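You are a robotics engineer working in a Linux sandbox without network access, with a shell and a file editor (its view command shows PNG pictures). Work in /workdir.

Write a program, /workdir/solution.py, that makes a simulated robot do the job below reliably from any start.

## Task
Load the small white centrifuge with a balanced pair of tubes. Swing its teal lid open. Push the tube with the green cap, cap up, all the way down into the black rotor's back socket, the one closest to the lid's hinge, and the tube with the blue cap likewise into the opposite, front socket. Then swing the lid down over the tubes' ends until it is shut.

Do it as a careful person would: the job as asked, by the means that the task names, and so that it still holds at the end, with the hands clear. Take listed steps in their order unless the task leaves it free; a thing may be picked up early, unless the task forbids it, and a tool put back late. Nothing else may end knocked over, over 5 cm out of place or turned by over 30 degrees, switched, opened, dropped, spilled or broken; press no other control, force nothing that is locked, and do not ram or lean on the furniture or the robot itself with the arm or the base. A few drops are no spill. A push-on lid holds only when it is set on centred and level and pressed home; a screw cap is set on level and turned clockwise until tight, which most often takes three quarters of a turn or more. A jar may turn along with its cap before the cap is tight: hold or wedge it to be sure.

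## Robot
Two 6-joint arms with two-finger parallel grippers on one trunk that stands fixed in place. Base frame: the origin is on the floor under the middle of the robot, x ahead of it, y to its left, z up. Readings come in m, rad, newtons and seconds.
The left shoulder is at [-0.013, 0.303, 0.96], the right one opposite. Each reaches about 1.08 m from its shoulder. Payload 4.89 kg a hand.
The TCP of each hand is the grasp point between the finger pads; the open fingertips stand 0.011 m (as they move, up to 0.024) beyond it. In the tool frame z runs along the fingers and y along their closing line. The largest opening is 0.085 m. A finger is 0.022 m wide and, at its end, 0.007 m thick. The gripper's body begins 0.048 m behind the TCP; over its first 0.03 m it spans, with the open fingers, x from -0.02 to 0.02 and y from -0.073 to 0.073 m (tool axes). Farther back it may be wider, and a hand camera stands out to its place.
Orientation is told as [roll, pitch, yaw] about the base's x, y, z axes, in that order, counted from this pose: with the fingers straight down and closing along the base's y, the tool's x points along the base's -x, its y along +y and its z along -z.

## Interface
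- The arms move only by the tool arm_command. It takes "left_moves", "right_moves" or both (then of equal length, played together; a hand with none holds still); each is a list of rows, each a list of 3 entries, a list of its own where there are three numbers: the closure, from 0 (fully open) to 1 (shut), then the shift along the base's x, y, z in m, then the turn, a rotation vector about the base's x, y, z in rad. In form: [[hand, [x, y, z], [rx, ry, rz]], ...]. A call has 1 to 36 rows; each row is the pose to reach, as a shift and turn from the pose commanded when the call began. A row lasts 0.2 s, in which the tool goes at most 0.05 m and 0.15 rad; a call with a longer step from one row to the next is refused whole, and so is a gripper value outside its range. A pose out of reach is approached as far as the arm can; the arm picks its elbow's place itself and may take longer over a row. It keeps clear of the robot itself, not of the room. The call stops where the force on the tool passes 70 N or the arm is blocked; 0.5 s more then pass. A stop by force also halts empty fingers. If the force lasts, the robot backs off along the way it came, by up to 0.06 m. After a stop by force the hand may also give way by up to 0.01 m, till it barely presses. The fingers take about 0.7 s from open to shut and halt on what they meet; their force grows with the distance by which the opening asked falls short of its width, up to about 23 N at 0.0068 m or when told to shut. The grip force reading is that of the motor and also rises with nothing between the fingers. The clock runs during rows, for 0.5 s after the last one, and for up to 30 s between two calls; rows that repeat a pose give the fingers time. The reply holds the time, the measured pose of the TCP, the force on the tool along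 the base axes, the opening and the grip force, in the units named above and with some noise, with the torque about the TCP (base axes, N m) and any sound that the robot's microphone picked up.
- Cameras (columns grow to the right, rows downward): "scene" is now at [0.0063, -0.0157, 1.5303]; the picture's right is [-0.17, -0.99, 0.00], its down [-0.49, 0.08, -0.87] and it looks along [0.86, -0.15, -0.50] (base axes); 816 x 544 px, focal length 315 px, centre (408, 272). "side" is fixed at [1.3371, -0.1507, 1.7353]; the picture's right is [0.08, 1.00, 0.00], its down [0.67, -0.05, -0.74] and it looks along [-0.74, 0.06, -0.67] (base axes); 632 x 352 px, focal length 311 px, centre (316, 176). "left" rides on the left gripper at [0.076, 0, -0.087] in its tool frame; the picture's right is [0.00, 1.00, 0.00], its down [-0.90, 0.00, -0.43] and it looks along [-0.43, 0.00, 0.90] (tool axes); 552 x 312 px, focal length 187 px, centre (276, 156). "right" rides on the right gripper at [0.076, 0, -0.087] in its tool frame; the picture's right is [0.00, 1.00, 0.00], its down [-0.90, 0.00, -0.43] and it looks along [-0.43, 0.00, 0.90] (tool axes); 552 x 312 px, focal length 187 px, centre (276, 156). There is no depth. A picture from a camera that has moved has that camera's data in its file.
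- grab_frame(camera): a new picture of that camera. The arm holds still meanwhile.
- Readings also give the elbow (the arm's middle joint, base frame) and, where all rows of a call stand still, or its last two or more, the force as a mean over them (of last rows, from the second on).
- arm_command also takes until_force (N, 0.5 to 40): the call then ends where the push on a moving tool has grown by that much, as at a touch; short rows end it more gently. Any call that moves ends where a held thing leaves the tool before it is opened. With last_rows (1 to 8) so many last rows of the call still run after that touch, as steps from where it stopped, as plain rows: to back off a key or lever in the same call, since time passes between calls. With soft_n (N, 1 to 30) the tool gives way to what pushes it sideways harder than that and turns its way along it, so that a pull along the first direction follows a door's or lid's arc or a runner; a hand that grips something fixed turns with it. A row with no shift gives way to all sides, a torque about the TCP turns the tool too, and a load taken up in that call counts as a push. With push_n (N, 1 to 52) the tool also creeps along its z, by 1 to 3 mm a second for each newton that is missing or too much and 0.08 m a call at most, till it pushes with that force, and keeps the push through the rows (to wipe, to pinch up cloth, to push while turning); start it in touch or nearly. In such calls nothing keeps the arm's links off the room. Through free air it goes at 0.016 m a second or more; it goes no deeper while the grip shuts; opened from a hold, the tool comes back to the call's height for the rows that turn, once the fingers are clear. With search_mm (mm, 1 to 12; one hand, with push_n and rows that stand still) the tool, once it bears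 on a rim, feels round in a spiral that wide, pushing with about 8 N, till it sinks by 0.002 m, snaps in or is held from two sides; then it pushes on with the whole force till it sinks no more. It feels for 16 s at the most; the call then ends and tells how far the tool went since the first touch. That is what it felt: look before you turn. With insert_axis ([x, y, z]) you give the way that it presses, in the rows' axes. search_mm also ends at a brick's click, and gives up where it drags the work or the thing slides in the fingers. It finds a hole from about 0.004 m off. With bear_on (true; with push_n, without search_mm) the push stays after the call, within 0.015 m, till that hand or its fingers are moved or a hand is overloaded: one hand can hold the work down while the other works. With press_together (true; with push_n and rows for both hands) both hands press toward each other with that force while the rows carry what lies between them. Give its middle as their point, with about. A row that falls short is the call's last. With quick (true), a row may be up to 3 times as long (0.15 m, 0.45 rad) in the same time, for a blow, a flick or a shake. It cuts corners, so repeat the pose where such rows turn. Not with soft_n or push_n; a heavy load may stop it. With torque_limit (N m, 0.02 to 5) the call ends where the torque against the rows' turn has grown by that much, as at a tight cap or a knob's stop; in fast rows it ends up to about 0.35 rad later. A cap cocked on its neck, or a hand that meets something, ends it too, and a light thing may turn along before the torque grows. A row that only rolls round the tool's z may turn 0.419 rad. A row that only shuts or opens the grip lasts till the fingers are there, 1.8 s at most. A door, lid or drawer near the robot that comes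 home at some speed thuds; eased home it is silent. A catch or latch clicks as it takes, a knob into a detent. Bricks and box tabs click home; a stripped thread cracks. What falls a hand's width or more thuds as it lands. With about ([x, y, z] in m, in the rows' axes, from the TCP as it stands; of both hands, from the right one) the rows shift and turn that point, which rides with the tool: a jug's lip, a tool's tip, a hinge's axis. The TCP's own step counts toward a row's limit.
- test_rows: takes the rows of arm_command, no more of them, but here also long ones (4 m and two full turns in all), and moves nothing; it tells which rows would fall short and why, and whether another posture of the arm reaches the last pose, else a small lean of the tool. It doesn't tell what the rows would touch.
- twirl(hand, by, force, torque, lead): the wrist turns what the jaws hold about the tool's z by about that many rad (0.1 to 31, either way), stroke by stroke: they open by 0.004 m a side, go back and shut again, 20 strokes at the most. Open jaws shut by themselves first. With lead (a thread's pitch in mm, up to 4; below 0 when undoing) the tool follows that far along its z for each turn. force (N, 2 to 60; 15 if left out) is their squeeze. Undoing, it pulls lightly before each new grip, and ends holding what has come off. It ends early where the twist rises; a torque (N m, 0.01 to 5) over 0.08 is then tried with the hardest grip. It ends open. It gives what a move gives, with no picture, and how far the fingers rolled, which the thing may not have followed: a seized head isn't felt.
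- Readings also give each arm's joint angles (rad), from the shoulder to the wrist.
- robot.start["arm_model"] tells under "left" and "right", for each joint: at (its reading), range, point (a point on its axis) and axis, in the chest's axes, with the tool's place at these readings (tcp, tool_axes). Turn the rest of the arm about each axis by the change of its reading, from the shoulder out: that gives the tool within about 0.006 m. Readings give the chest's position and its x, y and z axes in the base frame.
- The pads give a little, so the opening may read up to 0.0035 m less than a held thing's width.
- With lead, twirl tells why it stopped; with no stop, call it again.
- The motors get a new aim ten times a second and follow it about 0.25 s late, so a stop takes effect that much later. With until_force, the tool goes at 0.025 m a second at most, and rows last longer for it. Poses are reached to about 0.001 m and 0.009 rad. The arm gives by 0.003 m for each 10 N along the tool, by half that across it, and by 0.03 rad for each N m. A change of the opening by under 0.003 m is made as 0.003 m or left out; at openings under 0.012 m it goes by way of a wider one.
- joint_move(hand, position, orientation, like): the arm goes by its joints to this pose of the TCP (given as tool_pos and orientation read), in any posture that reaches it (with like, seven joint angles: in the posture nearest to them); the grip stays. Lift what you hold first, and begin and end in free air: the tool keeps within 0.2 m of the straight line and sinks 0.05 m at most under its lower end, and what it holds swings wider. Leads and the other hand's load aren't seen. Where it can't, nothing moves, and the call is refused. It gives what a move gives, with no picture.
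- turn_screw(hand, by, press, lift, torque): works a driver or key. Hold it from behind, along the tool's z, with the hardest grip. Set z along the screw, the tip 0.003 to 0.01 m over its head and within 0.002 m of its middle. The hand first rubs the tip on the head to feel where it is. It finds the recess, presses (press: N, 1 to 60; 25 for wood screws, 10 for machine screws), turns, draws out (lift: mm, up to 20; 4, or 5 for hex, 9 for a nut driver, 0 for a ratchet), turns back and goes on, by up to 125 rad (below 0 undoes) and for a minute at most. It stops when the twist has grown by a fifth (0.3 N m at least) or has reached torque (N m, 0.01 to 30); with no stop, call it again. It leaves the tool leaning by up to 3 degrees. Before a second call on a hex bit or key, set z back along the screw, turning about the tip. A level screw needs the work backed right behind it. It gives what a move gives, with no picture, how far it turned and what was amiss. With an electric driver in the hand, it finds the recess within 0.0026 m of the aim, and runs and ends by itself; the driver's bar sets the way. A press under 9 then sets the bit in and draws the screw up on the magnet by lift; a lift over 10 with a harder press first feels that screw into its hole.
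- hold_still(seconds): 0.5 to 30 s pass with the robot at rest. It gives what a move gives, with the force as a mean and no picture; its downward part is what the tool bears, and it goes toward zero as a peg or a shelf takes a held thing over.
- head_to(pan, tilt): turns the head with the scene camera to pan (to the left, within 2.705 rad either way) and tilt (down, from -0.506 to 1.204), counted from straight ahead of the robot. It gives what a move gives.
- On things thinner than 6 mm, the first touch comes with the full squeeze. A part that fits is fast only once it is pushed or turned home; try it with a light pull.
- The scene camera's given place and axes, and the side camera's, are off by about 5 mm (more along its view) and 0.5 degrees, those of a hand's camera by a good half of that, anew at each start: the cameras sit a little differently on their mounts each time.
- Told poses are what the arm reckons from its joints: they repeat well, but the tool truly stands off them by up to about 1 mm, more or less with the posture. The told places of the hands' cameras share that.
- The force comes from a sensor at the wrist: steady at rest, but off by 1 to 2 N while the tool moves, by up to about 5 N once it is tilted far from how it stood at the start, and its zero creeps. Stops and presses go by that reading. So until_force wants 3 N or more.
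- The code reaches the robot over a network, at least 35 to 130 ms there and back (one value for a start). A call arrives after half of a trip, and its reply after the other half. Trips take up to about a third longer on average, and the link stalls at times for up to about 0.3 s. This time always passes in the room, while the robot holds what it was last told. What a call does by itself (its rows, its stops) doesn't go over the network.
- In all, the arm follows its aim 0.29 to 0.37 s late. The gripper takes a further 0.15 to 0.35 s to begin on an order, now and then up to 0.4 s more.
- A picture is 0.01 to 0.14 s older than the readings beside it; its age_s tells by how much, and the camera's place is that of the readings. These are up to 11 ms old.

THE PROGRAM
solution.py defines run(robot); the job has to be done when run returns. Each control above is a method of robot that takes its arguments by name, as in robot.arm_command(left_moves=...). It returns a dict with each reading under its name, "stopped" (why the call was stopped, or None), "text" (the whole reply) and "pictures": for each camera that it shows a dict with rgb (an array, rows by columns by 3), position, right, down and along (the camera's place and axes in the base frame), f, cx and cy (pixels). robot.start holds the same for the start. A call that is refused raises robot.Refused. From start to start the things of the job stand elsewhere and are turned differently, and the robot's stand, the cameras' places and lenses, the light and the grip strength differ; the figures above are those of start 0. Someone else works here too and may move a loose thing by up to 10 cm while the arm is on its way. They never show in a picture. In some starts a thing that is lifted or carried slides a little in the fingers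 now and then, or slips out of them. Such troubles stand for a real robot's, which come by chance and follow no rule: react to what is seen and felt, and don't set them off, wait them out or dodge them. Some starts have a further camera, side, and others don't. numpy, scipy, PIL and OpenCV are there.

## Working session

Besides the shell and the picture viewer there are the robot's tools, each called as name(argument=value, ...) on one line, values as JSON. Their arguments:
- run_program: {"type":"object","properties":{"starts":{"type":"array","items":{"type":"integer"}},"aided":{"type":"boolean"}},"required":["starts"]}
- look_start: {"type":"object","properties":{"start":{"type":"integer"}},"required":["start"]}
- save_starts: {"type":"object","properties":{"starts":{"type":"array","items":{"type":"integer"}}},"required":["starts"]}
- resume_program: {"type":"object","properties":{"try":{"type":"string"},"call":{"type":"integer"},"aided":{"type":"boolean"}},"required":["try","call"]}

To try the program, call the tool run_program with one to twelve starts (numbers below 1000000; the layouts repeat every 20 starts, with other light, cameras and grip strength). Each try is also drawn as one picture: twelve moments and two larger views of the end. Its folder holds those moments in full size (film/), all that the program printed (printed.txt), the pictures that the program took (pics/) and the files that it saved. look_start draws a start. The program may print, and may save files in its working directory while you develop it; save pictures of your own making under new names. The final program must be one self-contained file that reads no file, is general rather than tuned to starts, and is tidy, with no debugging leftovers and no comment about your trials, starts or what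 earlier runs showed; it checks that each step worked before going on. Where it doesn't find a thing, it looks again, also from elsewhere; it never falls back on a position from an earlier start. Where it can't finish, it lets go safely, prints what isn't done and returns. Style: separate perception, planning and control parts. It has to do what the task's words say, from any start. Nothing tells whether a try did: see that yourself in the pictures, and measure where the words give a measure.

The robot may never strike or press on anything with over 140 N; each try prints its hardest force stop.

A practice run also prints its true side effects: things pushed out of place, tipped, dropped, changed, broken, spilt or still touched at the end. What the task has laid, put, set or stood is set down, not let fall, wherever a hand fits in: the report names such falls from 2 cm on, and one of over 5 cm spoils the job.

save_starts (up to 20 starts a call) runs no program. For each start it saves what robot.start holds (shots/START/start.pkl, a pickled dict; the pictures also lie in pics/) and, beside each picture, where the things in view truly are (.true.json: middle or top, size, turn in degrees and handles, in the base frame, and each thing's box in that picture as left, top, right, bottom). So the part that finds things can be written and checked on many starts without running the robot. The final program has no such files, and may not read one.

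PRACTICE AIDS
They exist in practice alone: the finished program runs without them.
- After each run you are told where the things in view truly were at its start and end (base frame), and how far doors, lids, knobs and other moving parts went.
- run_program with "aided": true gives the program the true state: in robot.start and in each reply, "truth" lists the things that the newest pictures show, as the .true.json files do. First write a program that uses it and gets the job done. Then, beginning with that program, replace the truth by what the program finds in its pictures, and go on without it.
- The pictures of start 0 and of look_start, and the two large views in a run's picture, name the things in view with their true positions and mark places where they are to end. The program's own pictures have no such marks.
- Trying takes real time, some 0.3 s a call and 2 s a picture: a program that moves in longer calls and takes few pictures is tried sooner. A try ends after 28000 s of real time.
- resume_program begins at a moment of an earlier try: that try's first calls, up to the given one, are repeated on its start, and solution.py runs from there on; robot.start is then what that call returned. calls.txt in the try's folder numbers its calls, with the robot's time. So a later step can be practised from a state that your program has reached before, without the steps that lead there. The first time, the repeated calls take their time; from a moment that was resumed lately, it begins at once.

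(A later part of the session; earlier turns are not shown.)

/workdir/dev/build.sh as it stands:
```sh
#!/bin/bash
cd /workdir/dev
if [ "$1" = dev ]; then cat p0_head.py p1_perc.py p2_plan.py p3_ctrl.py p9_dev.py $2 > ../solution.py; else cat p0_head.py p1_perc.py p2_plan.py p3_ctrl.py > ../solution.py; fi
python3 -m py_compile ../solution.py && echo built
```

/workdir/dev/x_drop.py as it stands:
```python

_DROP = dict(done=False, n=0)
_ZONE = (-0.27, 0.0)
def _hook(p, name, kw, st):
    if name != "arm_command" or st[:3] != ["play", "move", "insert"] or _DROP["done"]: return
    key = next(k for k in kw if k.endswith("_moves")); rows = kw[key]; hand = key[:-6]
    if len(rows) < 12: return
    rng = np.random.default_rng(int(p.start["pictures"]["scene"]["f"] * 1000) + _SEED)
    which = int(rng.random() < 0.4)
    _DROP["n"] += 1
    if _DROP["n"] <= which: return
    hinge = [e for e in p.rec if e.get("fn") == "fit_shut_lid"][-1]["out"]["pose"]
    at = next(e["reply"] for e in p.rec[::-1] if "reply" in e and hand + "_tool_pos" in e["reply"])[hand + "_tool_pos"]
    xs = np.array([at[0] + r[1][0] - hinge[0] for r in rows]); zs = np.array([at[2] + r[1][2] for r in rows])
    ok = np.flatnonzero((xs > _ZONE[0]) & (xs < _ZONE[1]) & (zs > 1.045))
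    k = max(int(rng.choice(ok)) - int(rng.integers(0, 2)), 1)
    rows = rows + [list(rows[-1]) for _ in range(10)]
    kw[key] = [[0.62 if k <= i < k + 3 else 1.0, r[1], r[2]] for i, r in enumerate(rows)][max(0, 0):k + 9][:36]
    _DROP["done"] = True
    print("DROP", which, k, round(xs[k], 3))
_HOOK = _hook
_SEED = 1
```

run_program(starts=[50,51,53,54,55,56,57,58,59,60,61,62], aided=true)

```text
start 50: the program ran to its end; ended at 257 s after 133 calls; force stops 0; side effects: none; picture: runs/026_start50/film.png
truly, at the start (base frame, m): centrifuge lid middle [0.885, -0.1, 0.957], turned to -0.0 degrees (shut 0.0, open 95.0); suspension tube middle [0.47, -0.073, 0.787], turned 180.0 degrees; suspension tube middle [0.47, 0.047, 0.787], turned 180.0 degrees
truly, at the end (base frame, m): centrifuge lid middle [0.885, -0.1, 0.957], turned to 0.0 degrees (shut 0.0, open 95.0); suspension tube middle [0.942, -0.1, 0.892], turned 90.0 degrees; suspension tube middle [0.818, -0.1, 0.892], turned 100.0 degrees; centrifuge timer dial middle [0.677, -0.17, 0.826], turned to 0.0 degrees (shut 0.0, open 120.0); centrifuge start key middle [0.664, -0.04, 0.802], slid to -0.0 (shut 0.0, open 0.003); suspension tube middle [0.47, -0.033, 0.787], turned 162.0 degrees; suspension tube middle [0.47, 0.007, 0.787], turned -170.0 degrees; spin rack middle [0.47, -0.013, 0.76], turned -90.0 degrees; mortar middle [0.7, -0.38, 0.785], turned 180.0 degrees; pestle middle [0.45, -0.36, 0.759], turned -70.0 degrees
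truly, parts that move: centrifuge lid turns from 0 (shut) to 95 (open) degrees: -0 at the start, -0 to 89.1 on the way, 0 at the end; centrifuge timer dial turns from 0 (shut) to 120 (open) degrees: 0 at the start, 0 to 0 on the way, 0 at the end; centrifuge start key slides from 0 (shut) to 3 (open) mm: -0 at the start, -0 to -0 on the way, -0 at the end; planetary mill timer dial turns from 0 (shut) to 120 (open) degrees: 0 at the start, 0 to 0 on the way, 0 at the end; powder bench breaker lever turns from -28 (shut) to 28 (open) degrees: 28 at the start, 28 to 28 on the way, 28 at the end; centrifuge rotor turns from 0 (shut) to 360 (open) degrees: 0 at the start, -0.1 to 0.1 on the way, -0.1 at the end; milling pedestal second drawer slides from 0 (shut) to 330 (open) mm: 0 at the start, 0 to 0 on the way, 0 at the end; planetary mill start key slides from 0 (shut) to 3 (open) mm: -0 at the start, -0 to -0 on the way, -0 at the end

start 51: the program ran to its end; ended at 262 s after 133 calls; force stops 0; side effects: none; picture: runs/026_start51/film.png
truly, at the start (base frame, m): centrifuge lid middle [0.885, -0.1, 0.957], turned to -0.0 degrees (shut 0.0, open 95.0); suspension tube middle [0.378, -0.14, 0.787], turned 180.0 degrees; suspension tube middle [0.378, -0.02, 0.787], turned 180.0 degrees
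truly, at the end (base frame, m): centrifuge lid middle [0.885, -0.1, 0.957], turned to 0.0 degrees (shut 0.0, open 95.0); suspension tube middle [0.941, -0.102, 0.892], turned 88.0 degrees; suspension tube middle [0.818, -0.1, 0.892], turned 101.0 degrees; centrifuge timer dial middle [0.677, -0.17, 0.826], turned to 0.0 degrees (shut 0.0, open 120.0); centrifuge start key middle [0.664, -0.04, 0.802], slid to -0.0 (shut 0.0, open 0.003); suspension tube middle [0.378, -0.1, 0.787], turned 162.0 degrees; suspension tube middle [0.378, -0.06, 0.787], turned -170.0 degrees; spin rack middle [0.378, -0.08, 0.76], turned -90.0 degrees; mortar middle [0.7, -0.38, 0.785], turned 180.0 degrees; pestle middle [0.45, -0.36, 0.759], turned -70.0 degrees
truly, parts that move: centrifuge lid turns from 0 (shut) to 95 (open) degrees: -0 at the start, -0 to 88.8 on the way, 0 at the end; centrifuge timer dial turns from 0 (shut) to 120 (open) degrees: 0 at the start, 0 to 0 on the way, 0 at the end; centrifuge start key slides from 0 (shut) to 3 (open) mm: -0 at the start, -0 to -0 on the way, -0 at the end; planetary mill timer dial turns from 0 (shut) to 120 (open) degrees: 0 at the start, 0 to 0 on the way, 0 at the end; centrifuge rotor turns from 0 (shut) to 360 (open) degrees: 0 at the start, -1.6 to 0 on the way, -1.6 at the end; milling pedestal second drawer slides from 0 (shut) to 330 (open) mm: 0 at the start, 0 to 0 on the way, 0 at the end

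start 53: the program ran to its end; ended at 264 s after 135 calls; force stops 0; side effects: none; picture: runs/026_start53/film.png
truly, at the start (base frame, m): centrifuge lid middle [0.885, -0.15, 0.957], turned to -0.0 degrees (shut 0.0, open 95.0); suspension tube middle [0.547, -0.19, 0.787], turned 180.0 degrees; suspension tube middle [0.547, -0.07, 0.787], turned 180.0 degrees
truly, at the end (base frame, m): centrifuge lid middle [0.885, -0.15, 0.957], turned to -0.0 degrees (shut 0.0, open 95.0); suspension tube middle [0.94, -0.152, 0.892], turned -102.0 degrees; suspension tube middle [0.818, -0.151, 0.892], turned 101.0 degrees; centrifuge timer dial middle [0.677, -0.22, 0.826], turned to 0.0 degrees (shut 0.0, open 120.0); suspension tube middle [0.547, -0.15, 0.787], turned 162.0 degrees; centrifuge start key middle [0.664, -0.09, 0.802], slid to -0.0 (shut 0.0, open 0.003); suspension tube middle [0.547, -0.11, 0.787], turned -170.0 degrees; spin rack middle [0.547, -0.13, 0.76], turned -90.0 degrees; mortar middle [0.7, -0.43, 0.785], turned 180.0 degrees; centrifuge power switch middle [0.8, 0.018, 0.795], turned to -7.0 degrees (shut -7.0, open 7.0); pestle middle [0.45, -0.41, 0.759], turned -70.0 degrees
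truly, parts that move: centrifuge lid turns from 0 (shut) to 95 (open) degrees: -0 at the start, -0 to 87.6 on the way, -0 at the end; centrifuge timer dial turns from 0 (shut) to 120 (open) degrees: 0 at the start, 0 to 0 on the way, 0 at the end; centrifuge start key slides from 0 (shut) to 3 (open) mm: -0 at the start, -0 to -0 on the way, -0 at the end; centrifuge power switch turns from -7 (shut) to 7 (open) degrees: -7 at the start, -7 to -7 on the way, -7 at the end; planetary mill timer dial turns from 0 (shut) to 120 (open) degrees: 0 at the start, 0 to 0 on the way, 0 at the end; centrifuge rotor turns from 0 (shut) to 360 (open) degrees: 0 at the start, -0.7 to 0.1 on the way, -0.7 at the end; milling pedestal second drawer slides from 0 (shut) to 330 (open) mm: 0 at the start, 0 to 0 on the way, 0 at the end

start 54: the program ran to its end; ended at 260 s after 134 calls; force stops 0; side effects: none; picture: runs/026_start54/film.png
truly, at the start (base frame, m): centrifuge lid middle [0.885, -0.15, 0.957], turned to -0.0 degrees (shut 0.0, open 95.0); suspension tube middle [0.346, -0.19, 0.787], turned -180.0 degrees; suspension tube middle [0.346, -0.07, 0.787], turned -180.0 degrees
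truly, at the end (base frame, m): centrifuge lid middle [0.885, -0.15, 0.957], turned to -0.0 degrees (shut 0.0, open 95.0); suspension tube middle [0.941, -0.149, 0.892], turned 90.0 degrees; suspension tube middle [0.818, -0.149, 0.892], turned 101.0 degrees; centrifuge timer dial middle [0.677, -0.22, 0.826], turned to 0.0 degrees (shut 0.0, open 120.0); centrifuge start key middle [0.664, -0.09, 0.802], slid to -0.0 (shut 0.0, open 0.003); suspension tube middle [0.346, -0.15, 0.787], turned 162.0 degrees; suspension tube middle [0.346, -0.11, 0.787], turned -170.0 degrees; mortar middle [0.7, -0.43, 0.785], turned 180.0 degrees; spin rack middle [0.346, -0.13, 0.76], turned -90.0 degrees; pestle middle [0.45, -0.41, 0.759], turned -70.0 degrees
truly, parts that move: centrifuge lid turns from 0 (shut) to 95 (open) degrees: -0 at the start, -0 to 87.7 on the way, -0 at the end; centrifuge timer dial turns from 0 (shut) to 120 (open) degrees: 0 at the start, 0 to 0 on the way, 0 at the end; centrifuge start key slides from 0 (shut) to 3 (open) mm: -0 at the start, -0 to -0 on the way, -0 at the end; planetary mill timer dial turns from 0 (shut) to 120 (open) degrees: 0 at the start, 0 to 0 on the way, 0 at the end; powder bench breaker lever turns from -28 (shut) to 28 (open) degrees: 28 at the start, 28 to 28 on the way, 28 at the end; powder bench breaker test key slides from 0 (shut) to 3 (open) mm: -0 at the start, -0 to -0 on the way, -0 at the end; centrifuge rotor turns from 0 (shut) to 360 (open) degrees: 0 at the start, -0.4 to 0 on the way, -0.4 at the end; milling pedestal second drawer slides from 0 (shut) to 330 (open) mm: 0 at the start, 0 to 0 on the way, 0 at the end

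start 55: the program ran to its end; ended at 260 s after 133 calls; force stops 0; side effects: none; picture: runs/026_start55/film.png
truly, at the start (base frame, m): centrifuge lid middle [0.885, -0.1, 0.957], turned to -0.0 degrees (shut 0.0, open 95.0); suspension tube middle [0.47, -0.109, 0.787], turned 180.0 degrees; suspension tube middle [0.47, 0.011, 0.787], turned 180.0 degrees
truly, at the end (base frame, m): centrifuge lid middle [0.885, -0.1, 0.957], turned to -0.0 degrees (shut 0.0, open 95.0); suspension tube middle [0.941, -0.102, 0.892], turned 76.0 degrees; suspension tube middle [0.817, -0.101, 0.892], turned 101.0 degrees; centrifuge timer dial middle [0.677, -0.17, 0.826], turned to 0.0 degrees (shut 0.0, open 120.0); centrifuge start key middle [0.664, -0.04, 0.802], slid to -0.0 (shut 0.0, open 0.003); suspension tube middle [0.47, -0.069, 0.787], turned 162.0 degrees; suspension tube middle [0.47, -0.029, 0.787], turned -170.0 degrees; spin rack middle [0.47, -0.049, 0.76], turned -90.0 degrees; mortar middle [0.7, -0.38, 0.785], turned 180.0 degrees; pestle middle [0.45, -0.36, 0.759], turned -70.0 degrees
truly, parts that move: centrifuge lid turns from 0 (shut) to 95 (open) degrees: -0 at the start, -0 to 87.8 on the way, -0 at the end; centrifuge timer dial turns from 0 (shut) to 120 (open) degrees: 0 at the start, 0 to 0 on the way, 0 at the end; centrifuge start key slides from 0 (shut) to 3 (open) mm: -0 at the start, -0 to -0 on the way, -0 at the end; planetary mill timer dial turns from 0 (shut) to 120 (open) degrees: 0 at the start, 0 to 0 on the way, 0 at the end; centrifuge rotor turns from 0 (shut) to 360 (open) degrees: 0 at the start, 0 to 0.3 on the way, 0.1 at the end; milling pedestal second drawer slides from 0 (shut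) to 330 (open) mm: 0 at the start, 0 to 0 on the way, 0 at the end; centrifuge power switch turns from -7 (shut) to 7 (open) degrees: -7 at the start, -7 to -7 on the way, -7 at the end

start 56: the program ran to its end; ended at 253 s after 135 calls; force stops 0; side effects: none; picture: runs/026_start56/film.png
truly, at the start (base frame, m): centrifuge lid middle [0.885, -0.15, 0.957], turned to -0.0 degrees (shut 0.0, open 95.0); suspension tube middle [0.565, -0.19, 0.787], turned 180.0 degrees; suspension tube middle [0.565, -0.07, 0.787], turned 180.0 degrees
truly, at the end (base frame, m): centrifuge lid middle [0.885, -0.15, 0.957], turned to 0.0 degrees (shut 0.0, open 95.0); suspension tube middle [0.941, -0.151, 0.892], turned 89.0 degrees; suspension tube middle [0.819, -0.15, 0.892], turned 104.0 degrees; centrifuge timer dial middle [0.677, -0.22, 0.826], turned to -0.0 degrees (shut 0.0, open 120.0); suspension tube middle [0.565, -0.15, 0.787], turned 162.0 degrees; centrifuge start key middle [0.664, -0.09, 0.802], slid to -0.0 (shut 0.0, open 0.003); suspension tube middle [0.565, -0.11, 0.787], turned -170.0 degrees; spin rack middle [0.565, -0.13, 0.76], turned -90.0 degrees; mortar middle [0.7, -0.43, 0.785], turned 180.0 degrees; centrifuge power switch middle [0.8, 0.018, 0.795], turned to -7.0 degrees (shut -7.0, open 7.0); pestle middle [0.45, -0.41, 0.759], turned -70.0 degrees
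truly, parts that move: centrifuge lid turns from 0 (shut) to 95 (open) degrees: -0 at the start, -0 to 88.1 on the way, 0 at the end; centrifuge timer dial turns from 0 (shut) to 120 (open) degrees: -0 at the start, -0 to -0 on the way, -0 at the end; centrifuge start key slides from 0 (shut) to 3 (open) mm: -0 at the start, -0 to -0 on the way, -0 at the end; centrifuge power switch turns from -7 (shut) to 7 (open) degrees: -7 at the start, -7 to -7 on the way, -7 at the end; planetary mill timer dial turns from 0 (shut) to 120 (open) degrees: -0 at the start, -0 to -0 on the way, -0 at the end; centrifuge rotor turns from 0 (shut) to 360 (open) degrees: 0 at the start, -0.5 to 0 on the way, -0.5 at the end; milling pedestal second drawer slides from 0 (shut) to 330 (open) mm: 0 at the start, 0 to 0 on the way, 0 at the end

start 57: the program ran to its end; ended at 274 s after 135 calls; force stops 0; side effects: none; picture: runs/026_start57/film.png
truly, at the start (base frame, m): centrifuge lid middle [0.885, 0.15, 0.957], turned to -0.0 degrees (shut 0.0, open 95.0); suspension tube middle [0.47, 0.03, 0.787], turned 180.0 degrees; suspension tube middle [0.47, 0.15, 0.787], turned 180.0 degrees
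truly, at the end (base frame, m): centrifuge lid middle [0.885, 0.15, 0.957], turned to -0.0 degrees (shut 0.0, open 95.0); suspension tube middle [0.943, 0.149, 0.892], turned -89.0 degrees; suspension tube middle [0.818, 0.149, 0.892], turned 105.0 degrees; centrifuge timer dial middle [0.677, 0.08, 0.826], turned to 0.0 degrees (shut 0.0, open 120.0); centrifuge start key middle [0.664, 0.21, 0.802], slid to -0.0 (shut 0.0, open 0.003); suspension tube middle [0.47, 0.11, 0.787], turned -170.0 degrees; suspension tube middle [0.47, 0.07, 0.787], turned 162.0 degrees; spin rack middle [0.47, 0.09, 0.76], turned -90.0 degrees; centrifuge power switch middle [0.8, 0.318, 0.795], turned to -7.0 degrees (shut -7.0, open 7.0); planetary mill timer dial middle [0.617, 0.54, 0.833], turned to 0.0 degrees (shut 0.0, open 120.0)
truly, parts that move: centrifuge lid turns from 0 (shut) to 95 (open) degrees: -0 at the start, -0 to 88 on the way, -0 at the end; centrifuge timer dial turns from 0 (shut) to 120 (open) degrees: 0 at the start, 0 to 0 on the way, 0 at the end; centrifuge start key slides from 0 (shut) to 3 (open) mm: -0 at the start, -0 to -0 on the way, -0 at the end; centrifuge power switch turns from -7 (shut) to 7 (open) degrees: -7 at the start, -7 to -7 on the way, -7 at the end; planetary mill timer dial turns from 0 (shut) to 120 (open) degrees: 0 at the start, 0 to 0 on the way, 0 at the end; centrifuge rotor turns from 0 (shut) to 360 (open) degrees: 0 at the start, -0.1 to 0 on the way, 0 at the end; milling pedestal second drawer slides from 0 (shut) to 330 (open) mm: 0 at the start, 0 to 0 on the way, 0 at the end

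start 58: the program ran to its end; ended at 256 s after 132 calls; force stops 0; side effects: none; picture: runs/026_start58/film.png
truly, at the start (base frame, m): centrifuge lid middle [0.885, -0.05, 0.957], turned to -0.0 degrees (shut 0.0, open 95.0); suspension tube middle [0.381, -0.09, 0.787], turned 180.0 degrees; suspension tube middle [0.381, 0.03, 0.787], turned 180.0 degrees
truly, at the end (base frame, m): centrifuge lid middle [0.885, -0.05, 0.957], turned to -0.0 degrees (shut 0.0, open 95.0); suspension tube middle [0.94, -0.05, 0.892], turned 89.0 degrees; suspension tube middle [0.817, -0.05, 0.892], turned 101.0 degrees; centrifuge timer dial middle [0.677, -0.12, 0.826], turned to 0.0 degrees (shut 0.0, open 120.0); centrifuge start key middle [0.664, 0.01, 0.802], slid to -0.0 (shut 0.0, open 0.003); suspension tube middle [0.381, -0.05, 0.787], turned 162.0 degrees; suspension tube middle [0.381, -0.01, 0.787], turned -170.0 degrees; spin rack middle [0.381, -0.03, 0.76], turned -90.0 degrees; mortar middle [0.7, -0.33, 0.785], turned 180.0 degrees; pestle middle [0.45, -0.31, 0.759], turned -70.0 degrees
truly, parts that move: centrifuge lid turns from 0 (shut) to 95 (open) degrees: -0 at the start, -0 to 85.6 on the way, -0 at the end; centrifuge timer dial turns from 0 (shut) to 120 (open) degrees: 0 at the start, 0 to 0 on the way, 0 at the end; centrifuge start key slides from 0 (shut) to 3 (open) mm: -0 at the start, -0 to -0 on the way, -0 at the end; planetary mill timer dial turns from 0 (shut) to 120 (open) degrees: 0 at the start, 0 to 0 on the way, 0 at the end; centrifuge rotor turns from 0 (shut) to 360 (open) degrees: 0 at the start, 0 to 1 on the way, 0.9 at the end; milling pedestal second drawer slides from 0 (shut)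 to 330 (open) mm: 0 at the start, 0 to 0 on the way, 0 at the end

start 59: the program ran to its end; ended at 265 s after 133 calls; force stops 0; side effects: none; picture: runs/026_start59/film.png
truly, at the start (base frame, m): centrifuge lid middle [0.885, -0.1, 0.957], turned to -0.0 degrees (shut 0.0, open 95.0); suspension tube middle [0.47, -0.228, 0.787], turned 180.0 degrees; suspension tube middle [0.47, -0.108, 0.787], turned 180.0 degrees
truly, at the end (base frame, m): centrifuge lid middle [0.885, -0.1, 0.957], turned to 0.0 degrees (shut 0.0, open 95.0); suspension tube middle [0.941, -0.102, 0.892], turned -91.0 degrees; suspension tube middle [0.817, -0.1, 0.892], turned 101.0 degrees; centrifuge timer dial middle [0.677, -0.17, 0.826], turned to 0.0 degrees (shut 0.0, open 120.0); centrifuge start key middle [0.664, -0.04, 0.802], slid to -0.0 (shut 0.0, open 0.003); suspension tube middle [0.47, -0.148, 0.787], turned -170.0 degrees; suspension tube middle [0.47, -0.188, 0.787], turned 162.0 degrees; spin rack middle [0.47, -0.168, 0.76], turned -90.0 degrees; mortar middle [0.7, -0.38, 0.785], turned 180.0 degrees; pestle middle [0.45, -0.36, 0.759], turned -70.0 degrees
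truly, parts that move: centrifuge lid turns from 0 (shut) to 95 (open) degrees: -0 at the start, -0 to 88.5 on the way, 0 at the end; centrifuge timer dial turns from 0 (shut) to 120 (open) degrees: 0 at the start, 0 to 0 on the way, 0 at the end; centrifuge start key slides from 0 (shut) to 3 (open) mm: -0 at the start, -0 to -0 on the way, -0 at the end; planetary mill timer dial turns from 0 (shut) to 120 (open) degrees: 0 at the start, 0 to 0 on the way, 0 at the end; powder bench breaker lever turns from -28 (shut) to 28 (open) degrees: 28 at the start, 28 to 28 on the way, 28 at the end; powder bench breaker test key slides from 0 (shut) to 3 (open) mm: -0 at the start, -0 to -0 on the way, -0 at the end; centrifuge rotor turns from 0 (shut) to 360 (open) degrees: 0 at the start, -1.4 to 0.1 on the way, -1.4 at the end; milling pedestal second drawer slides from 0 (shut) to 330 (open) mm: 0 at the start, 0 to 0 on the way, 0 at the end

start 60: the program ran to its end; ended at 253 s after 135 calls; force stops 0; side effects: none; picture: runs/026_start60/film.png
truly, at the start (base frame, m): centrifuge lid middle [0.935, -0.15, 0.957], turned to -0.0 degrees (shut 0.0, open 95.0); suspension tube middle [0.594, -0.19, 0.787], turned 180.0 degrees; suspension tube middle [0.594, -0.07, 0.787], turned 180.0 degrees
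truly, at the end (base frame, m): centrifuge lid middle [0.935, -0.15, 0.957], turned to -0.0 degrees (shut 0.0, open 95.0); suspension tube middle [0.99, -0.149, 0.892], turned 90.0 degrees; suspension tube middle [0.867, -0.149, 0.892], turned 101.0 degrees; centrifuge timer dial middle [0.727, -0.22, 0.826], turned to 0.0 degrees (shut 0.0, open 120.0); suspension tube middle [0.594, -0.15, 0.787], turned 162.0 degrees; centrifuge start key middle [0.714, -0.09, 0.802], slid to -0.0 (shut 0.0, open 0.003); suspension tube middle [0.594, -0.11, 0.787], turned -170.0 degrees; spin rack middle [0.594, -0.13, 0.76], turned -90.0 degrees; mortar middle [0.75, -0.43, 0.785], turned 180.0 degrees; pestle middle [0.5, -0.41, 0.759], turned -70.0 degrees
truly, parts that move: centrifuge lid turns from 0 (shut) to 95 (open) degrees: -0 at the start, -0 to 82.8 on the way, -0 at the end; centrifuge timer dial turns from 0 (shut) to 120 (open) degrees: 0 at the start, 0 to 0 on the way, 0 at the end; centrifuge start key slides from 0 (shut) to 3 (open) mm: -0 at the start, -0 to -0 on the way, -0 at the end; planetary mill timer dial turns from 0 (shut) to 120 (open) degrees: 0 at the start, 0 to 0 on the way, 0 at the end; powder bench breaker lever turns from -28 (shut) to 28 (open) degrees: 28 at the start, 28 to 28 on the way, 28 at the end; centrifuge rotor turns from 0 (shut) to 360 (open) degrees: 0 at the start, -0.1 to 0.1 on the way, -0.1 at the end; milling pedestal second drawer slides from 0 (shut) to 330 (open) mm: 0 at the start, 0 to 0 on the way, 0 at the end; centrifuge power switch turns from -7 (shut) to 7 (open) degrees: -7 at the start, -7 to -7 on the way, -7 at the end

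start 61: the program ran to its end; ended at 253 s after 134 calls; force stops 0; side effects: none; picture: runs/026_start61/film.png
truly, at the start (base frame, m): centrifuge lid middle [0.885, -0.05, 0.957], turned to -0.0 degrees (shut 0.0, open 95.0); suspension tube middle [0.47, -0.05, 0.787], turned 180.0 degrees; suspension tube middle [0.47, 0.07, 0.787], turned 180.0 degrees
truly, at the end (base frame, m): centrifuge lid middle [0.885, -0.05, 0.957], turned to -0.0 degrees (shut 0.0, open 95.0); suspension tube middle [0.942, -0.051, 0.892], turned 90.0 degrees; suspension tube middle [0.819, -0.051, 0.892], turned 100.0 degrees; centrifuge timer dial middle [0.677, -0.12, 0.826], turned to -0.0 degrees (shut 0.0, open 120.0); centrifuge start key middle [0.664, 0.01, 0.802], slid to -0.0 (shut 0.0, open 0.003); suspension tube middle [0.47, -0.01, 0.787], turned 162.0 degrees; suspension tube middle [0.47, 0.03, 0.787], turned -170.0 degrees; spin rack middle [0.47, 0.01, 0.76], turned -90.0 degrees; mortar middle [0.7, -0.33, 0.785], turned 180.0 degrees; pestle middle [0.45, -0.31, 0.759], turned -70.0 degrees
truly, parts that move: centrifuge lid turns from 0 (shut) to 95 (open) degrees: -0 at the start, -0 to 85.3 on the way, -0 at the end; centrifuge timer dial turns from 0 (shut) to 120 (open) degrees: -0 at the start, -0 to -0 on the way, -0 at the end; centrifuge start key slides from 0 (shut) to 3 (open) mm: -0 at the start, -0 to -0 on the way, -0 at the end; planetary mill timer dial turns from 0 (shut) to 120 (open) degrees: -0 at the start, -0 to -0 on the way, -0 at the end; centrifuge rotor turns from 0 (shut) to 360 (open) degrees: 0 at the start, 0 to 0 on the way, -0 at the end; milling pedestal second drawer slides from 0 (shut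) to 330 (open) mm: 0 at the start, 0 to 0 on the way, 0 at the end; centrifuge power switch turns from -7 (shut) to 7 (open) degrees: -7 at the start, -7 to -7 on the way, -7 at the end

start 62: the program ran to its end; ended at 264 s after 133 calls; force stops 0; side effects: none; picture: runs/026_start62/film.png
truly, at the start (base frame, m): centrifuge lid middle [0.885, -0.15, 0.957], turned to -0.0 degrees (shut 0.0, open 95.0); suspension tube middle [0.47, -0.246, 0.787], turned 180.0 degrees; suspension tube middle [0.47, -0.126, 0.787], turned 180.0 degrees
truly, at the end (base frame, m): centrifuge lid middle [0.885, -0.15, 0.957], turned to 0.0 degrees (shut 0.0, open 95.0); suspension tube middle [0.942, -0.152, 0.892], turned -91.0 degrees; suspension tube middle [0.818, -0.151, 0.892], turned 103.0 degrees; centrifuge timer dial middle [0.677, -0.22, 0.826], turned to 0.0 degrees (shut 0.0, open 120.0); centrifuge start key middle [0.664, -0.09, 0.802], slid to -0.0 (shut 0.0, open 0.003); suspension tube middle [0.47, -0.166, 0.787], turned -170.0 degrees; suspension tube middle [0.47, -0.206, 0.787], turned 162.0 degrees; spin rack middle [0.47, -0.186, 0.76], turned -90.0 degrees; mortar middle [0.7, -0.43, 0.785], turned 180.0 degrees; pestle middle [0.45, -0.41, 0.759], turned -70.0 degrees
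truly, parts that move: centrifuge lid turns from 0 (shut) to 95 (open) degrees: -0 at the start, -0 to 88.6 on the way, 0 at the end; centrifuge timer dial turns from 0 (shut) to 120 (open) degrees: 0 at the start, 0 to 0 on the way, 0 at the end; centrifuge start key slides from 0 (shut) to 3 (open) mm: -0 at the start, -0 to -0 on the way, -0 at the end; planetary mill timer dial turns from 0 (shut) to 120 (open) degrees: 0 at the start, 0 to 0 on the way, 0 at the end; centrifuge rotor turns from 0 (shut) to 360 (open) degrees: 0 at the start, -0.2 to 0.3 on the way, -0.2 at the end; milling pedestal second drawer slides from 0 (shut) to 330 (open) mm: 0 at the start, 0 to 0 on the way, 0 at the end
```

```bash
cd /workdir/dev && sed -e 's/_ZONE = (-0.27, 0.0)/_ZONE = (-0.9, -0.27)/' -e 's/(zs > 1.045))/(zs > 0.95) \& (np.abs(np.gradient(xs)) + np.abs(np.gradient(zs)) > 0.01))/' -e 's/_SEED = 1/_SEED = 7/' x_drop.py > x_drop2.py && ./build.sh dev x_drop2.py && grep -n "ok = " x_drop2.py
```

```text
built
15:    ok = np.flatnonzero((xs > _ZONE[0]) & (xs < _ZONE[1]) & (zs > 0.95) & (np.abs(np.gradient(xs)) + np.abs(np.gradient(zs)) > 0.01))
```

run_program(starts=[63,64,66,67,73,74,76,77,80,81], aided=true)

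```text
start 63: the program ran to its end; ended at 471 s after 216 calls; force stops 0; side effects: none; picture: runs/027_start63/film.png
truly, at the start (base frame, m): centrifuge lid middle [0.885, -0.1, 0.957], turned to -0.0 degrees (shut 0.0, open 95.0); suspension tube middle [0.342, -0.14, 0.787], turned 180.0 degrees; suspension tube middle [0.342, -0.02, 0.787], turned 180.0 degrees
truly, at the end (base frame, m): centrifuge lid middle [0.885, -0.1, 0.957], turned to -0.0 degrees (shut 0.0, open 95.0); suspension tube middle [0.941, -0.101, 0.892], turned -77.0 degrees; suspension tube middle [0.819, -0.101, 0.892], turned 101.0 degrees; centrifuge timer dial middle [0.677, -0.17, 0.826], turned to 0.0 degrees (shut 0.0, open 120.0); centrifuge start key middle [0.664, -0.04, 0.802], slid to -0.0 (shut 0.0, open 0.003); suspension tube middle [0.342, -0.1, 0.787], turned 162.0 degrees; suspension tube middle [0.342, -0.06, 0.787], turned -170.0 degrees; mortar middle [0.7, -0.38, 0.785], turned 180.0 degrees; spin rack middle [0.342, -0.08, 0.76], turned -90.0 degrees; pestle middle [0.45, -0.36, 0.759], turned -70.0 degrees
truly, parts that move: centrifuge lid turns from 0 (shut) to 95 (open) degrees: -0 at the start, -0 to 88.1 on the way, -0 at the end; centrifuge timer dial turns from 0 (shut) to 120 (open) degrees: 0 at the start, 0 to 0 on the way, 0 at the end; centrifuge start key slides from 0 (shut) to 3 (open) mm: -0 at the start, -0 to -0 on the way, -0 at the end; planetary mill timer dial turns from 0 (shut) to 120 (open) degrees: -0 at the start, -0 to -0 on the way, -0 at the end; powder bench breaker lever turns from -28 (shut) to 28 (open) degrees: 28 at the start, 28 to 28 on the way, 28 at the end; centrifuge rotor turns from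 0 (shut) to 360 (open) degrees: 0 at the start, -0.9 to 0 on the way, -0.9 at the end; milling pedestal second drawer slides from 0 (shut) to 330 (open) mm: 0 at the start, 0 to 0 on the way, 0 at the end
DROP 0 19 -0.703

start 64: the program ran to its end; ended at 993 s after 451 calls; force stops 0; side effects: none; picture: runs/027_start64/film.png
truly, at the start (base frame, m): centrifuge lid middle [0.885, -0.15, 0.957], turned to -0.0 degrees (shut 0.0, open 95.0); suspension tube middle [0.47, -0.241, 0.787], turned 180.0 degrees; suspension tube middle [0.47, -0.121, 0.787], turned 180.0 degrees
truly, at the end (base frame, m): centrifuge lid middle [1.041, -0.15, 1.117], turned to 88.6 degrees (shut 0.0, open 95.0); suspension tube middle [0.353, -0.072, 0.751], turned -37.0 degrees; suspension tube middle [0.469, -0.121, 0.787], turned 178.0 degrees; suspension tube middle [0.468, -0.161, 0.787], turned -172.0 degrees; suspension tube middle [0.468, -0.201, 0.787], turned 161.0 degrees; spin rack middle [0.467, -0.181, 0.76], turned -92.0 degrees
truly, parts that move: centrifuge lid turns from 0 (shut) to 95 (open) degrees: -0 at the start, -0 to 88.6 on the way, 88.6 at the end; centrifuge timer dial turns from 0 (shut) to 120 (open) degrees: 0 at the start, 0 to 0 on the way, 0 at the end; centrifuge start key slides from 0 (shut) to 3 (open) mm: -0 at the start, -0 to -0 on the way, -0 at the end; centrifuge power switch turns from -7 (shut) to 7 (open) degrees: -7 at the start, -7 to -7 on the way, -7 at the end; planetary mill timer dial turns from 0 (shut) to 120 (open) degrees: 0 at the start, 0 to 0 on the way, 0 at the end; centrifuge rotor turns from 0 (shut) to 360 (open) degrees: 0 at the start, 0 to 0 on the way, 0 at the end; milling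 pedestal second drawer slides from 0 (shut) to 330 (open) mm: 0 at the start, 0 to 0 on the way, 0 at the end
DROP 0 23 -0.403
Stopped: a tube wasn't found, or doesn't stay in its socket. Not done: load the green tube, load the blue tube, shut the lid.

start 66: the program ran to its end; ended at 1012 s after 466 calls; force stops 0; side effects: none; picture: runs/027_start66/film.png
truly, at the start (base frame, m): centrifuge lid middle [0.885, -0.15, 0.957], turned to -0.0 degrees (shut 0.0, open 95.0); suspension tube middle [0.365, -0.19, 0.787], turned 180.0 degrees; suspension tube middle [0.365, -0.07, 0.787], turned 180.0 degrees
truly, at the end (base frame, m): centrifuge lid middle [1.04, -0.15, 1.117], turned to 88.2 degrees (shut 0.0, open 95.0); suspension tube middle [0.638, -0.398, 0.751], turned 143.0 degrees; suspension tube middle [0.365, -0.07, 0.787], turned 180.0 degrees; mortar middle [0.7, -0.43, 0.785], turned 179.0 degrees; centrifuge timer dial middle [0.677, -0.22, 0.826], turned to -0.0 degrees (shut 0.0, open 120.0); pestle middle [0.45, -0.41, 0.759], turned -70.0 degrees; macro hardness tester spindle middle [0.775, -0.82, 1.148], slid to 0.0 (shut 0.0, open 0.088); macro hardness tester power switch middle [0.646, -0.77, 0.81], turned to -7.0 degrees (shut -7.0, open 7.0); steel coupon middle [0.5, -0.7, 0.745], turned -90.0 degrees
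truly, parts that move: centrifuge lid turns from 0 (shut) to 95 (open) degrees: -0 at the start, -0 to 88.2 on the way, 88.2 at the end; centrifuge timer dial turns from 0 (shut) to 120 (open) degrees: -0 at the start, -0 to -0 on the way, -0 at the end; centrifuge start key slides from 0 (shut) to 3 (open) mm: -0 at the start, -0 to -0 on the way, -0 at the end; planetary mill timer dial turns from 0 (shut) to 120 (open) degrees: 0 at the start, 0 to 0 on the way, 0 at the end; centrifuge rotor turns from 0 (shut) to 360 (open) degrees: 0 at the start, 0 to 0 on the way, 0 at the end; milling pedestal second drawer slides from 0 (shut) to 330 (open) mm: 0 at the start, 0 to 0 on the way, 0 at the end; macro hardness tester power switch turns from -7 (shut) to 7 (open) degrees: -7 at the start, -7 to -7 on the way, -7 at the end; macro hardness tester start key slides from 0 (shut) to 3 (open) mm: -0 at the start, -0 to -0 on the way, -0 at the end
DROP 0 27 -0.325
Stopped: a tube wasn't found, or doesn't stay in its socket. Not done: load the green tube, load the blue tube, shut the lid.

start 67: the program ran to its end; ended at 318 s after 159 calls; force stops 0; side effects: none; picture: runs/027_start67/film.png
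truly, at the start (base frame, m): centrifuge lid middle [0.885, -0.15, 0.957], turned to -0.0 degrees (shut 0.0, open 95.0); suspension tube middle [0.533, -0.19, 0.787], turned -180.0 degrees; suspension tube middle [0.533, -0.07, 0.787], turned -180.0 degrees
truly, at the end (base frame, m): centrifuge lid middle [0.885, -0.15, 0.957], turned to 0.0 degrees (shut 0.0, open 95.0); suspension tube middle [0.942, -0.15, 0.892], turned 90.0 degrees; suspension tube middle [0.818, -0.149, 0.892], turned 138.0 degrees; centrifuge timer dial middle [0.677, -0.22, 0.826], turned to 0.0 degrees (shut 0.0, open 120.0); suspension tube middle [0.533, -0.15, 0.787], turned 162.0 degrees; centrifuge start key middle [0.664, -0.09, 0.802], slid to -0.0 (shut 0.0, open 0.003); suspension tube middle [0.533, -0.11, 0.787], turned -170.0 degrees; spin rack middle [0.533, -0.13, 0.76], turned -90.0 degrees; mortar middle [0.7, -0.43, 0.785], turned 180.0 degrees; centrifuge power switch middle [0.8, 0.019, 0.795], turned to -7.0 degrees (shut -7.0, open 7.0); pestle middle [0.45, -0.41, 0.759], turned -70.0 degrees
truly, parts that move: centrifuge lid turns from 0 (shut) to 95 (open) degrees: -0 at the start, -0 to 88.3 on the way, 0 at the end; centrifuge timer dial turns from 0 (shut) to 120 (open) degrees: 0 at the start, 0 to 0 on the way, 0 at the end; centrifuge start key slides from 0 (shut) to 3 (open) mm: -0 at the start, -0 to -0 on the way, -0 at the end; centrifuge power switch turns from -7 (shut) to 7 (open) degrees: -7 at the start, -7 to -7 on the way, -7 at the end; planetary mill timer dial turns from 0 (shut) to 120 (open) degrees: -0 at the start, -0 to -0 on the way, -0 at the end; centrifuge rotor turns from 0 (shut) to 360 (open) degrees: 0 at the start, 0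 to 0 on the way, 0 at the end; milling pedestal second drawer slides from 0 (shut) to 330 (open) mm: 0 at the start, 0 to 0 on the way, 0 at the end
DROP 1 4 -0.512

start 73: the program ran to its end; ended at 680 s after 322 calls; force stops 0; side effects: tube was dropped, not set down; picture: runs/027_start73/film.png
truly, at the start (base frame, m): centrifuge lid middle [0.885, -0.15, 0.957], turned to -0.0 degrees (shut 0.0, open 95.0); suspension tube middle [0.547, -0.19, 0.787], turned 180.0 degrees; suspension tube middle [0.547, -0.07, 0.787], turned 180.0 degrees
truly, at the end (base frame, m): centrifuge lid middle [1.042, -0.15, 1.117], turned to 89.0 degrees (shut 0.0, open 95.0); suspension tube middle [0.943, -0.15, 0.892], turned -100.0 degrees; centrifuge back socket top [0.942, -0.15, 0.85], turned -90.0 degrees; suspension tube middle [0.616, -0.126, 0.775], turned 98.0 degrees; centrifuge start key middle [0.664, -0.09, 0.802], slid to -0.0 (shut 0.0, open 0.003); suspension tube middle [0.545, -0.11, 0.787], turned -170.0 degrees; suspension tube middle [0.545, -0.15, 0.787], turned 162.0 degrees; centrifuge timer dial middle [0.677, -0.22, 0.826], turned to -0.0 degrees (shut 0.0, open 120.0); spin rack middle [0.543, -0.13, 0.76], turned -90.0 degrees; planetary mill timer dial middle [0.617, 0.24, 0.833], turned to -0.0 degrees (shut 0.0, open 120.0); centrifuge power switch middle [0.8, 0.018, 0.795], turned to -7.0 degrees (shut -7.0, open 7.0); centrifuge rotor middle [0.88, -0.15, 0.851], turned to 0.1 degrees (shut 0.0, open 360.0); grinding ball middle [0.447, 0.168, 0.754], turned 180.0 degrees; grinding ball middle [0.413, 0.168, 0.754], turned 180.0 degrees; ball dish middle [0.43, 0.181, 0.752], turned 80.0 degrees; grinding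 ball middle [0.43, 0.2, 0.754], turned 180.0 degrees
truly, parts that move: centrifuge lid turns from 0 (shut) to 95 (open) degrees: -0 at the start, -0 to 89 on the way, 89 at the end; centrifuge timer dial turns from 0 (shut) to 120 (open) degrees: -0 at the start, -0 to -0 on the way, -0 at the end; centrifuge start key slides from 0 (shut) to 3 (open) mm: -0 at the start, -0 to -0 on the way, -0 at the end; centrifuge power switch turns from -7 (shut) to 7 (open) degrees: -7 at the start, -7 to -7 on the way, -7 at the end; planetary mill timer dial turns from 0 (shut) to 120 (open) degrees: -0 at the start, -0 to -0 on the way, -0 at the end; centrifuge rotor turns from 0 (shut) to 360 (open) degrees: 0 at the start, 0 to 0.1 on the way, 0.1 at the end; milling pedestal second drawer slides from 0 (shut) to 330 (open) mm: 0 at the start, 0 to 0 on the way, 0 at the end
DROP 1 22 -0.304
Stopped: a tube wasn't found, or doesn't stay in its socket. Not done: load the blue tube, shut the lid.

start 74: the program ran to its end; ended at 389 s after 188 calls; force stops 0; side effects: none; picture: runs/027_start74/film.png
truly, at the start (base frame, m): centrifuge lid middle [0.885, -0.15, 0.957], turned to -0.0 degrees (shut 0.0, open 95.0); suspension tube middle [0.346, -0.19, 0.787], turned 180.0 degrees; suspension tube middle [0.346, -0.07, 0.787], turned 180.0 degrees
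truly, at the end (base frame, m): centrifuge lid middle [0.885, -0.15, 0.957], turned to -0.0 degrees (shut 0.0, open 95.0); suspension tube middle [0.942, -0.151, 0.892], turned 7.0 degrees; suspension tube middle [0.818, -0.15, 0.892], turned 104.0 degrees; centrifuge timer dial middle [0.677, -0.22, 0.826], turned to 0.0 degrees (shut 0.0, open 120.0); centrifuge start key middle [0.664, -0.09, 0.802], slid to -0.0 (shut 0.0, open 0.003); suspension tube middle [0.346, -0.15, 0.787], turned 162.0 degrees; suspension tube middle [0.346, -0.11, 0.787], turned -170.0 degrees; mortar middle [0.7, -0.43, 0.785], turned 180.0 degrees; spin rack middle [0.346, -0.13, 0.76], turned -90.0 degrees; pestle middle [0.45, -0.41, 0.759], turned -70.0 degrees
truly, parts that move: centrifuge lid turns from 0 (shut) to 95 (open) degrees: -0 at the start, -0 to 88.3 on the way, -0 at the end; centrifuge timer dial turns from 0 (shut) to 120 (open) degrees: 0 at the start, 0 to 0 on the way, 0 at the end; centrifuge start key slides from 0 (shut) to 3 (open) mm: -0 at the start, -0 to -0 on the way, -0 at the end; planetary mill timer dial turns from 0 (shut) to 120 (open) degrees: 0 at the start, 0 to 0 on the way, 0 at the end; centrifuge rotor turns from 0 (shut) to 360 (open) degrees: 0 at the start, 0 to 0.5 on the way, 0.5 at the end; milling pedestal second drawer slides from 0 (shut) to 330 (open) mm: 0 at the start, 0 to 0 on the way, 0 at the end
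DROP 0 20 -0.571

start 76: the program ran to its end; ended at 173 s after 79 calls; force stops 0; side effects: none; picture: runs/027_start76/film.png
truly, at the start (base frame, m): centrifuge lid middle [0.885, -0.15, 0.957], turned to -0.0 degrees (shut 0.0, open 95.0); suspension tube middle [0.565, -0.19, 0.787], turned 180.0 degrees; suspension tube middle [0.565, -0.07, 0.787], turned 180.0 degrees
truly, at the end (base frame, m): centrifuge lid middle [1.041, -0.15, 1.117], turned to 88.6 degrees (shut 0.0, open 95.0); suspension tube middle [0.621, -0.102, 0.751], turned -180.0 degrees; centrifuge back socket top [0.942, -0.15, 0.85], turned -90.0 degrees; suspension tube middle [0.565, -0.07, 0.787], turned 180.0 degrees; centrifuge start key middle [0.664, -0.09, 0.802], slid to -0.0 (shut 0.0, open 0.003); centrifuge timer dial middle [0.677, -0.22, 0.826], turned to 0.0 degrees (shut 0.0, open 120.0); suspension tube middle [0.566, -0.112, 0.787], turned -173.0 degrees; suspension tube middle [0.565, -0.15, 0.787], turned 162.0 degrees; spin rack middle [0.565, -0.13, 0.76], turned -90.0 degrees; centrifuge rotor middle [0.88, -0.15, 0.851], turned to 0.0 degrees (shut 0.0, open 360.0); centrifuge power switch middle [0.8, 0.018, 0.795], turned to -7.0 degrees (shut -7.0, open 7.0); planetary mill timer dial middle [0.617, 0.24, 0.833], turned to 0.0 degrees (shut 0.0, open 120.0)
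truly, parts that move: centrifuge lid turns from 0 (shut) to 95 (open) degrees: -0 at the start, -0 to 88.6 on the way, 88.6 at the end; centrifuge timer dial turns from 0 (shut) to 120 (open) degrees: 0 at the start, 0 to 0 on the way, 0 at the end; centrifuge start key slides from 0 (shut) to 3 (open) mm: -0 at the start, -0 to -0 on the way, -0 at the end; centrifuge power switch turns from -7 (shut) to 7 (open) degrees: -7 at the start, -7 to -7 on the way, -7 at the end; planetary mill timer dial turns from 0 (shut) to 120 (open) degrees: 0 at the start, 0 to 0 on the way, 0 at the end; centrifuge rotor turns from 0 (shut) to 360 (open) degrees: 0 at the start, 0 to 0 on the way, 0 at the end; milling pedestal second drawer slides from 0 (shut) to 330 (open) mm: 0 at the start, 0 to 0 on the way, 0 at the end
DROP 0 18 -0.438
Stopped: the green tube lies where the hand can't take it. Not done: load the green tube, load the blue tube, shut the lid.

start 77: the program ran to its end; ended at 464 s after 218 calls; force stops 0; side effects: none; picture: runs/027_start77/film.png
truly, at the start (base frame, m): centrifuge lid middle [0.885, 0.15, 0.957], turned to -0.0 degrees (shut 0.0, open 95.0); suspension tube middle [0.47, 0.03, 0.787], turned 180.0 degrees; suspension tube middle [0.47, 0.15, 0.787], turned 180.0 degrees
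truly, at the end (base frame, m): centrifuge lid middle [0.885, 0.15, 0.957], turned to 0.0 degrees (shut 0.0, open 95.0); suspension tube middle [0.942, 0.151, 0.892], turned -100.0 degrees; suspension tube middle [0.818, 0.15, 0.892], turned 35.0 degrees; centrifuge timer dial middle [0.677, 0.08, 0.826], turned to 0.0 degrees (shut 0.0, open 120.0); centrifuge start key middle [0.664, 0.21, 0.802], slid to -0.0 (shut 0.0, open 0.003); suspension tube middle [0.47, 0.11, 0.787], turned -170.0 degrees; suspension tube middle [0.47, 0.07, 0.787], turned 162.0 degrees; spin rack middle [0.47, 0.09, 0.76], turned -90.0 degrees; planetary mill timer dial middle [0.617, 0.54, 0.833], turned to 0.0 degrees (shut 0.0, open 120.0)
truly, parts that move: centrifuge lid turns from 0 (shut) to 95 (open) degrees: -0 at the start, -0 to 88 on the way, 0 at the end; centrifuge timer dial turns from 0 (shut) to 120 (open) degrees: 0 at the start, 0 to 0 on the way, 0 at the end; centrifuge start key slides from 0 (shut) to 3 (open) mm: -0 at the start, -0 to -0 on the way, -0 at the end; planetary mill timer dial turns from 0 (shut) to 120 (open) degrees: 0 at the start, 0 to 0 on the way, 0 at the end; centrifuge rotor turns from 0 (shut) to 360 (open) degrees: 0 at the start, -0.1 to 1 on the way, 1 at the end; milling pedestal second drawer slides from 0 (shut) to 330 (open) mm: 0 at the start, 0 to 0 on the way, 0 at the end; centrifuge power switch turns from -7 (shut) to 7 (open) degrees: -7 at the start, -7 to -7 on the way, -7 at the end
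DROP 1 22 -0.357

start 80: the program ran to its end; ended at 249 s after 117 calls; force stops 0; side effects: none; picture: runs/027_start80/film.png
truly, at the start (base frame, m): centrifuge lid middle [0.935, -0.15, 0.957], turned to -0.0 degrees (shut 0.0, open 95.0); suspension tube middle [0.594, -0.19, 0.787], turned 180.0 degrees; suspension tube middle [0.594, -0.07, 0.787], turned 180.0 degrees
truly, at the end (base frame, m): centrifuge lid middle [1.074, -0.15, 1.116], turned to 82.5 degrees (shut 0.0, open 95.0); suspension tube middle [0.991, -0.149, 0.892], turned 103.0 degrees; centrifuge back socket top [0.992, -0.15, 0.85], turned -90.0 degrees; suspension tube middle [0.635, -0.138, 0.751], turned 3.0 degrees; centrifuge timer dial middle [0.727, -0.22, 0.826], turned to 0.0 degrees (shut 0.0, open 120.0); suspension tube middle [0.594, -0.15, 0.787], turned 162.0 degrees; centrifuge start key middle [0.714, -0.09, 0.802], slid to -0.0 (shut 0.0, open 0.003); suspension tube middle [0.594, -0.11, 0.787], turned -170.0 degrees; spin rack middle [0.594, -0.13, 0.76], turned -90.0 degrees; centrifuge rotor middle [0.93, -0.15, 0.851], turned to 0.1 degrees (shut 0.0, open 360.0); centrifuge power switch middle [0.85, 0.018, 0.795], turned to -7.0 degrees (shut -7.0, open 7.0); mortar middle [0.75, -0.43, 0.785], turned 180.0 degrees; pestle middle [0.5, -0.41, 0.759], turned -70.0 degrees
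truly, parts that move: centrifuge lid turns from 0 (shut) to 95 (open) degrees: -0 at the start, -0 to 82.5 on the way, 82.5 at the end; centrifuge timer dial turns from 0 (shut) to 120 (open) degrees: 0 at the start, 0 to 0 on the way, 0 at the end; centrifuge start key slides from 0 (shut) to 3 (open) mm: -0 at the start, -0 to -0 on the way, -0 at the end; centrifuge power switch turns from -7 (shut) to 7 (open) degrees: -7 at the start, -7 to -7 on the way, -7 at the end; planetary mill timer dial turns from 0 (shut) to 120 (open) degrees: 0 at the start, 0 to 0 on the way, 0 at the end; centrifuge rotor turns from 0 (shut) to 360 (open) degrees: 0 at the start, 0 to 0.1 on the way, 0.1 at the end; milling pedestal second drawer slides from 0 (shut) to 330 (open) mm: 0 at the start, 0 to 0 on the way, 0 at the end
DROP 1 18 -0.462
Stopped: the blue tube lies where the hand can't take it. Not done: load the blue tube, shut the lid.

start 81: the program ran to its end; ended at 679 s after 310 calls; force stops 0; side effects: none; picture: runs/027_start81/film.png
truly, at the start (base frame, m): centrifuge lid middle [0.885, -0.05, 0.957], turned to -0.0 degrees (shut 0.0, open 95.0); suspension tube middle [0.47, -0.05, 0.787], turned -180.0 degrees; suspension tube middle [0.47, 0.07, 0.787], turned -180.0 degrees
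truly, at the end (base frame, m): centrifuge lid middle [0.885, -0.05, 0.957], turned to 0.0 degrees (shut 0.0, open 95.0); suspension tube middle [0.941, -0.051, 0.892], turned -136.0 degrees; suspension tube middle [0.817, -0.048, 0.892], turned 101.0 degrees; centrifuge timer dial middle [0.677, -0.12, 0.826], turned to -0.0 degrees (shut 0.0, open 120.0); centrifuge start key middle [0.664, 0.01, 0.802], slid to -0.0 (shut 0.0, open 0.003); suspension tube middle [0.47, -0.01, 0.787], turned 162.0 degrees; suspension tube middle [0.47, 0.03, 0.787], turned -170.0 degrees; spin rack middle [0.47, 0.01, 0.76], turned -90.0 degrees; mortar middle [0.7, -0.33, 0.785], turned 180.0 degrees; pestle middle [0.45, -0.31, 0.759], turned -70.0 degrees
truly, parts that move: centrifuge lid turns from 0 (shut) to 95 (open) degrees: -0 at the start, -0 to 85.9 on the way, 0 at the end; centrifuge timer dial turns from 0 (shut) to 120 (open) degrees: -0 at the start, -0 to -0 on the way, -0 at the end; centrifuge start key slides from 0 (shut) to 3 (open) mm: -0 at the start, -0 to -0 on the way, -0 at the end; planetary mill timer dial turns from 0 (shut) to 120 (open) degrees: 0 at the start, 0 to 0 on the way, 0 at the end; centrifuge rotor turns from 0 (shut) to 360 (open) degrees: 0 at the start, -0.2 to 0.6 on the way, -0.2 at the end; milling pedestal second drawer slides from 0 (shut) to 330 (open) mm: 0 at the start, 0 to 0 on the way, 0 at the end; centrifuge power switch turns from -7 (shut) to 7 (open) degrees: -7 at the start, -7 to -7 on the way, -7 at the end
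DROP 0 23 -0.404
```

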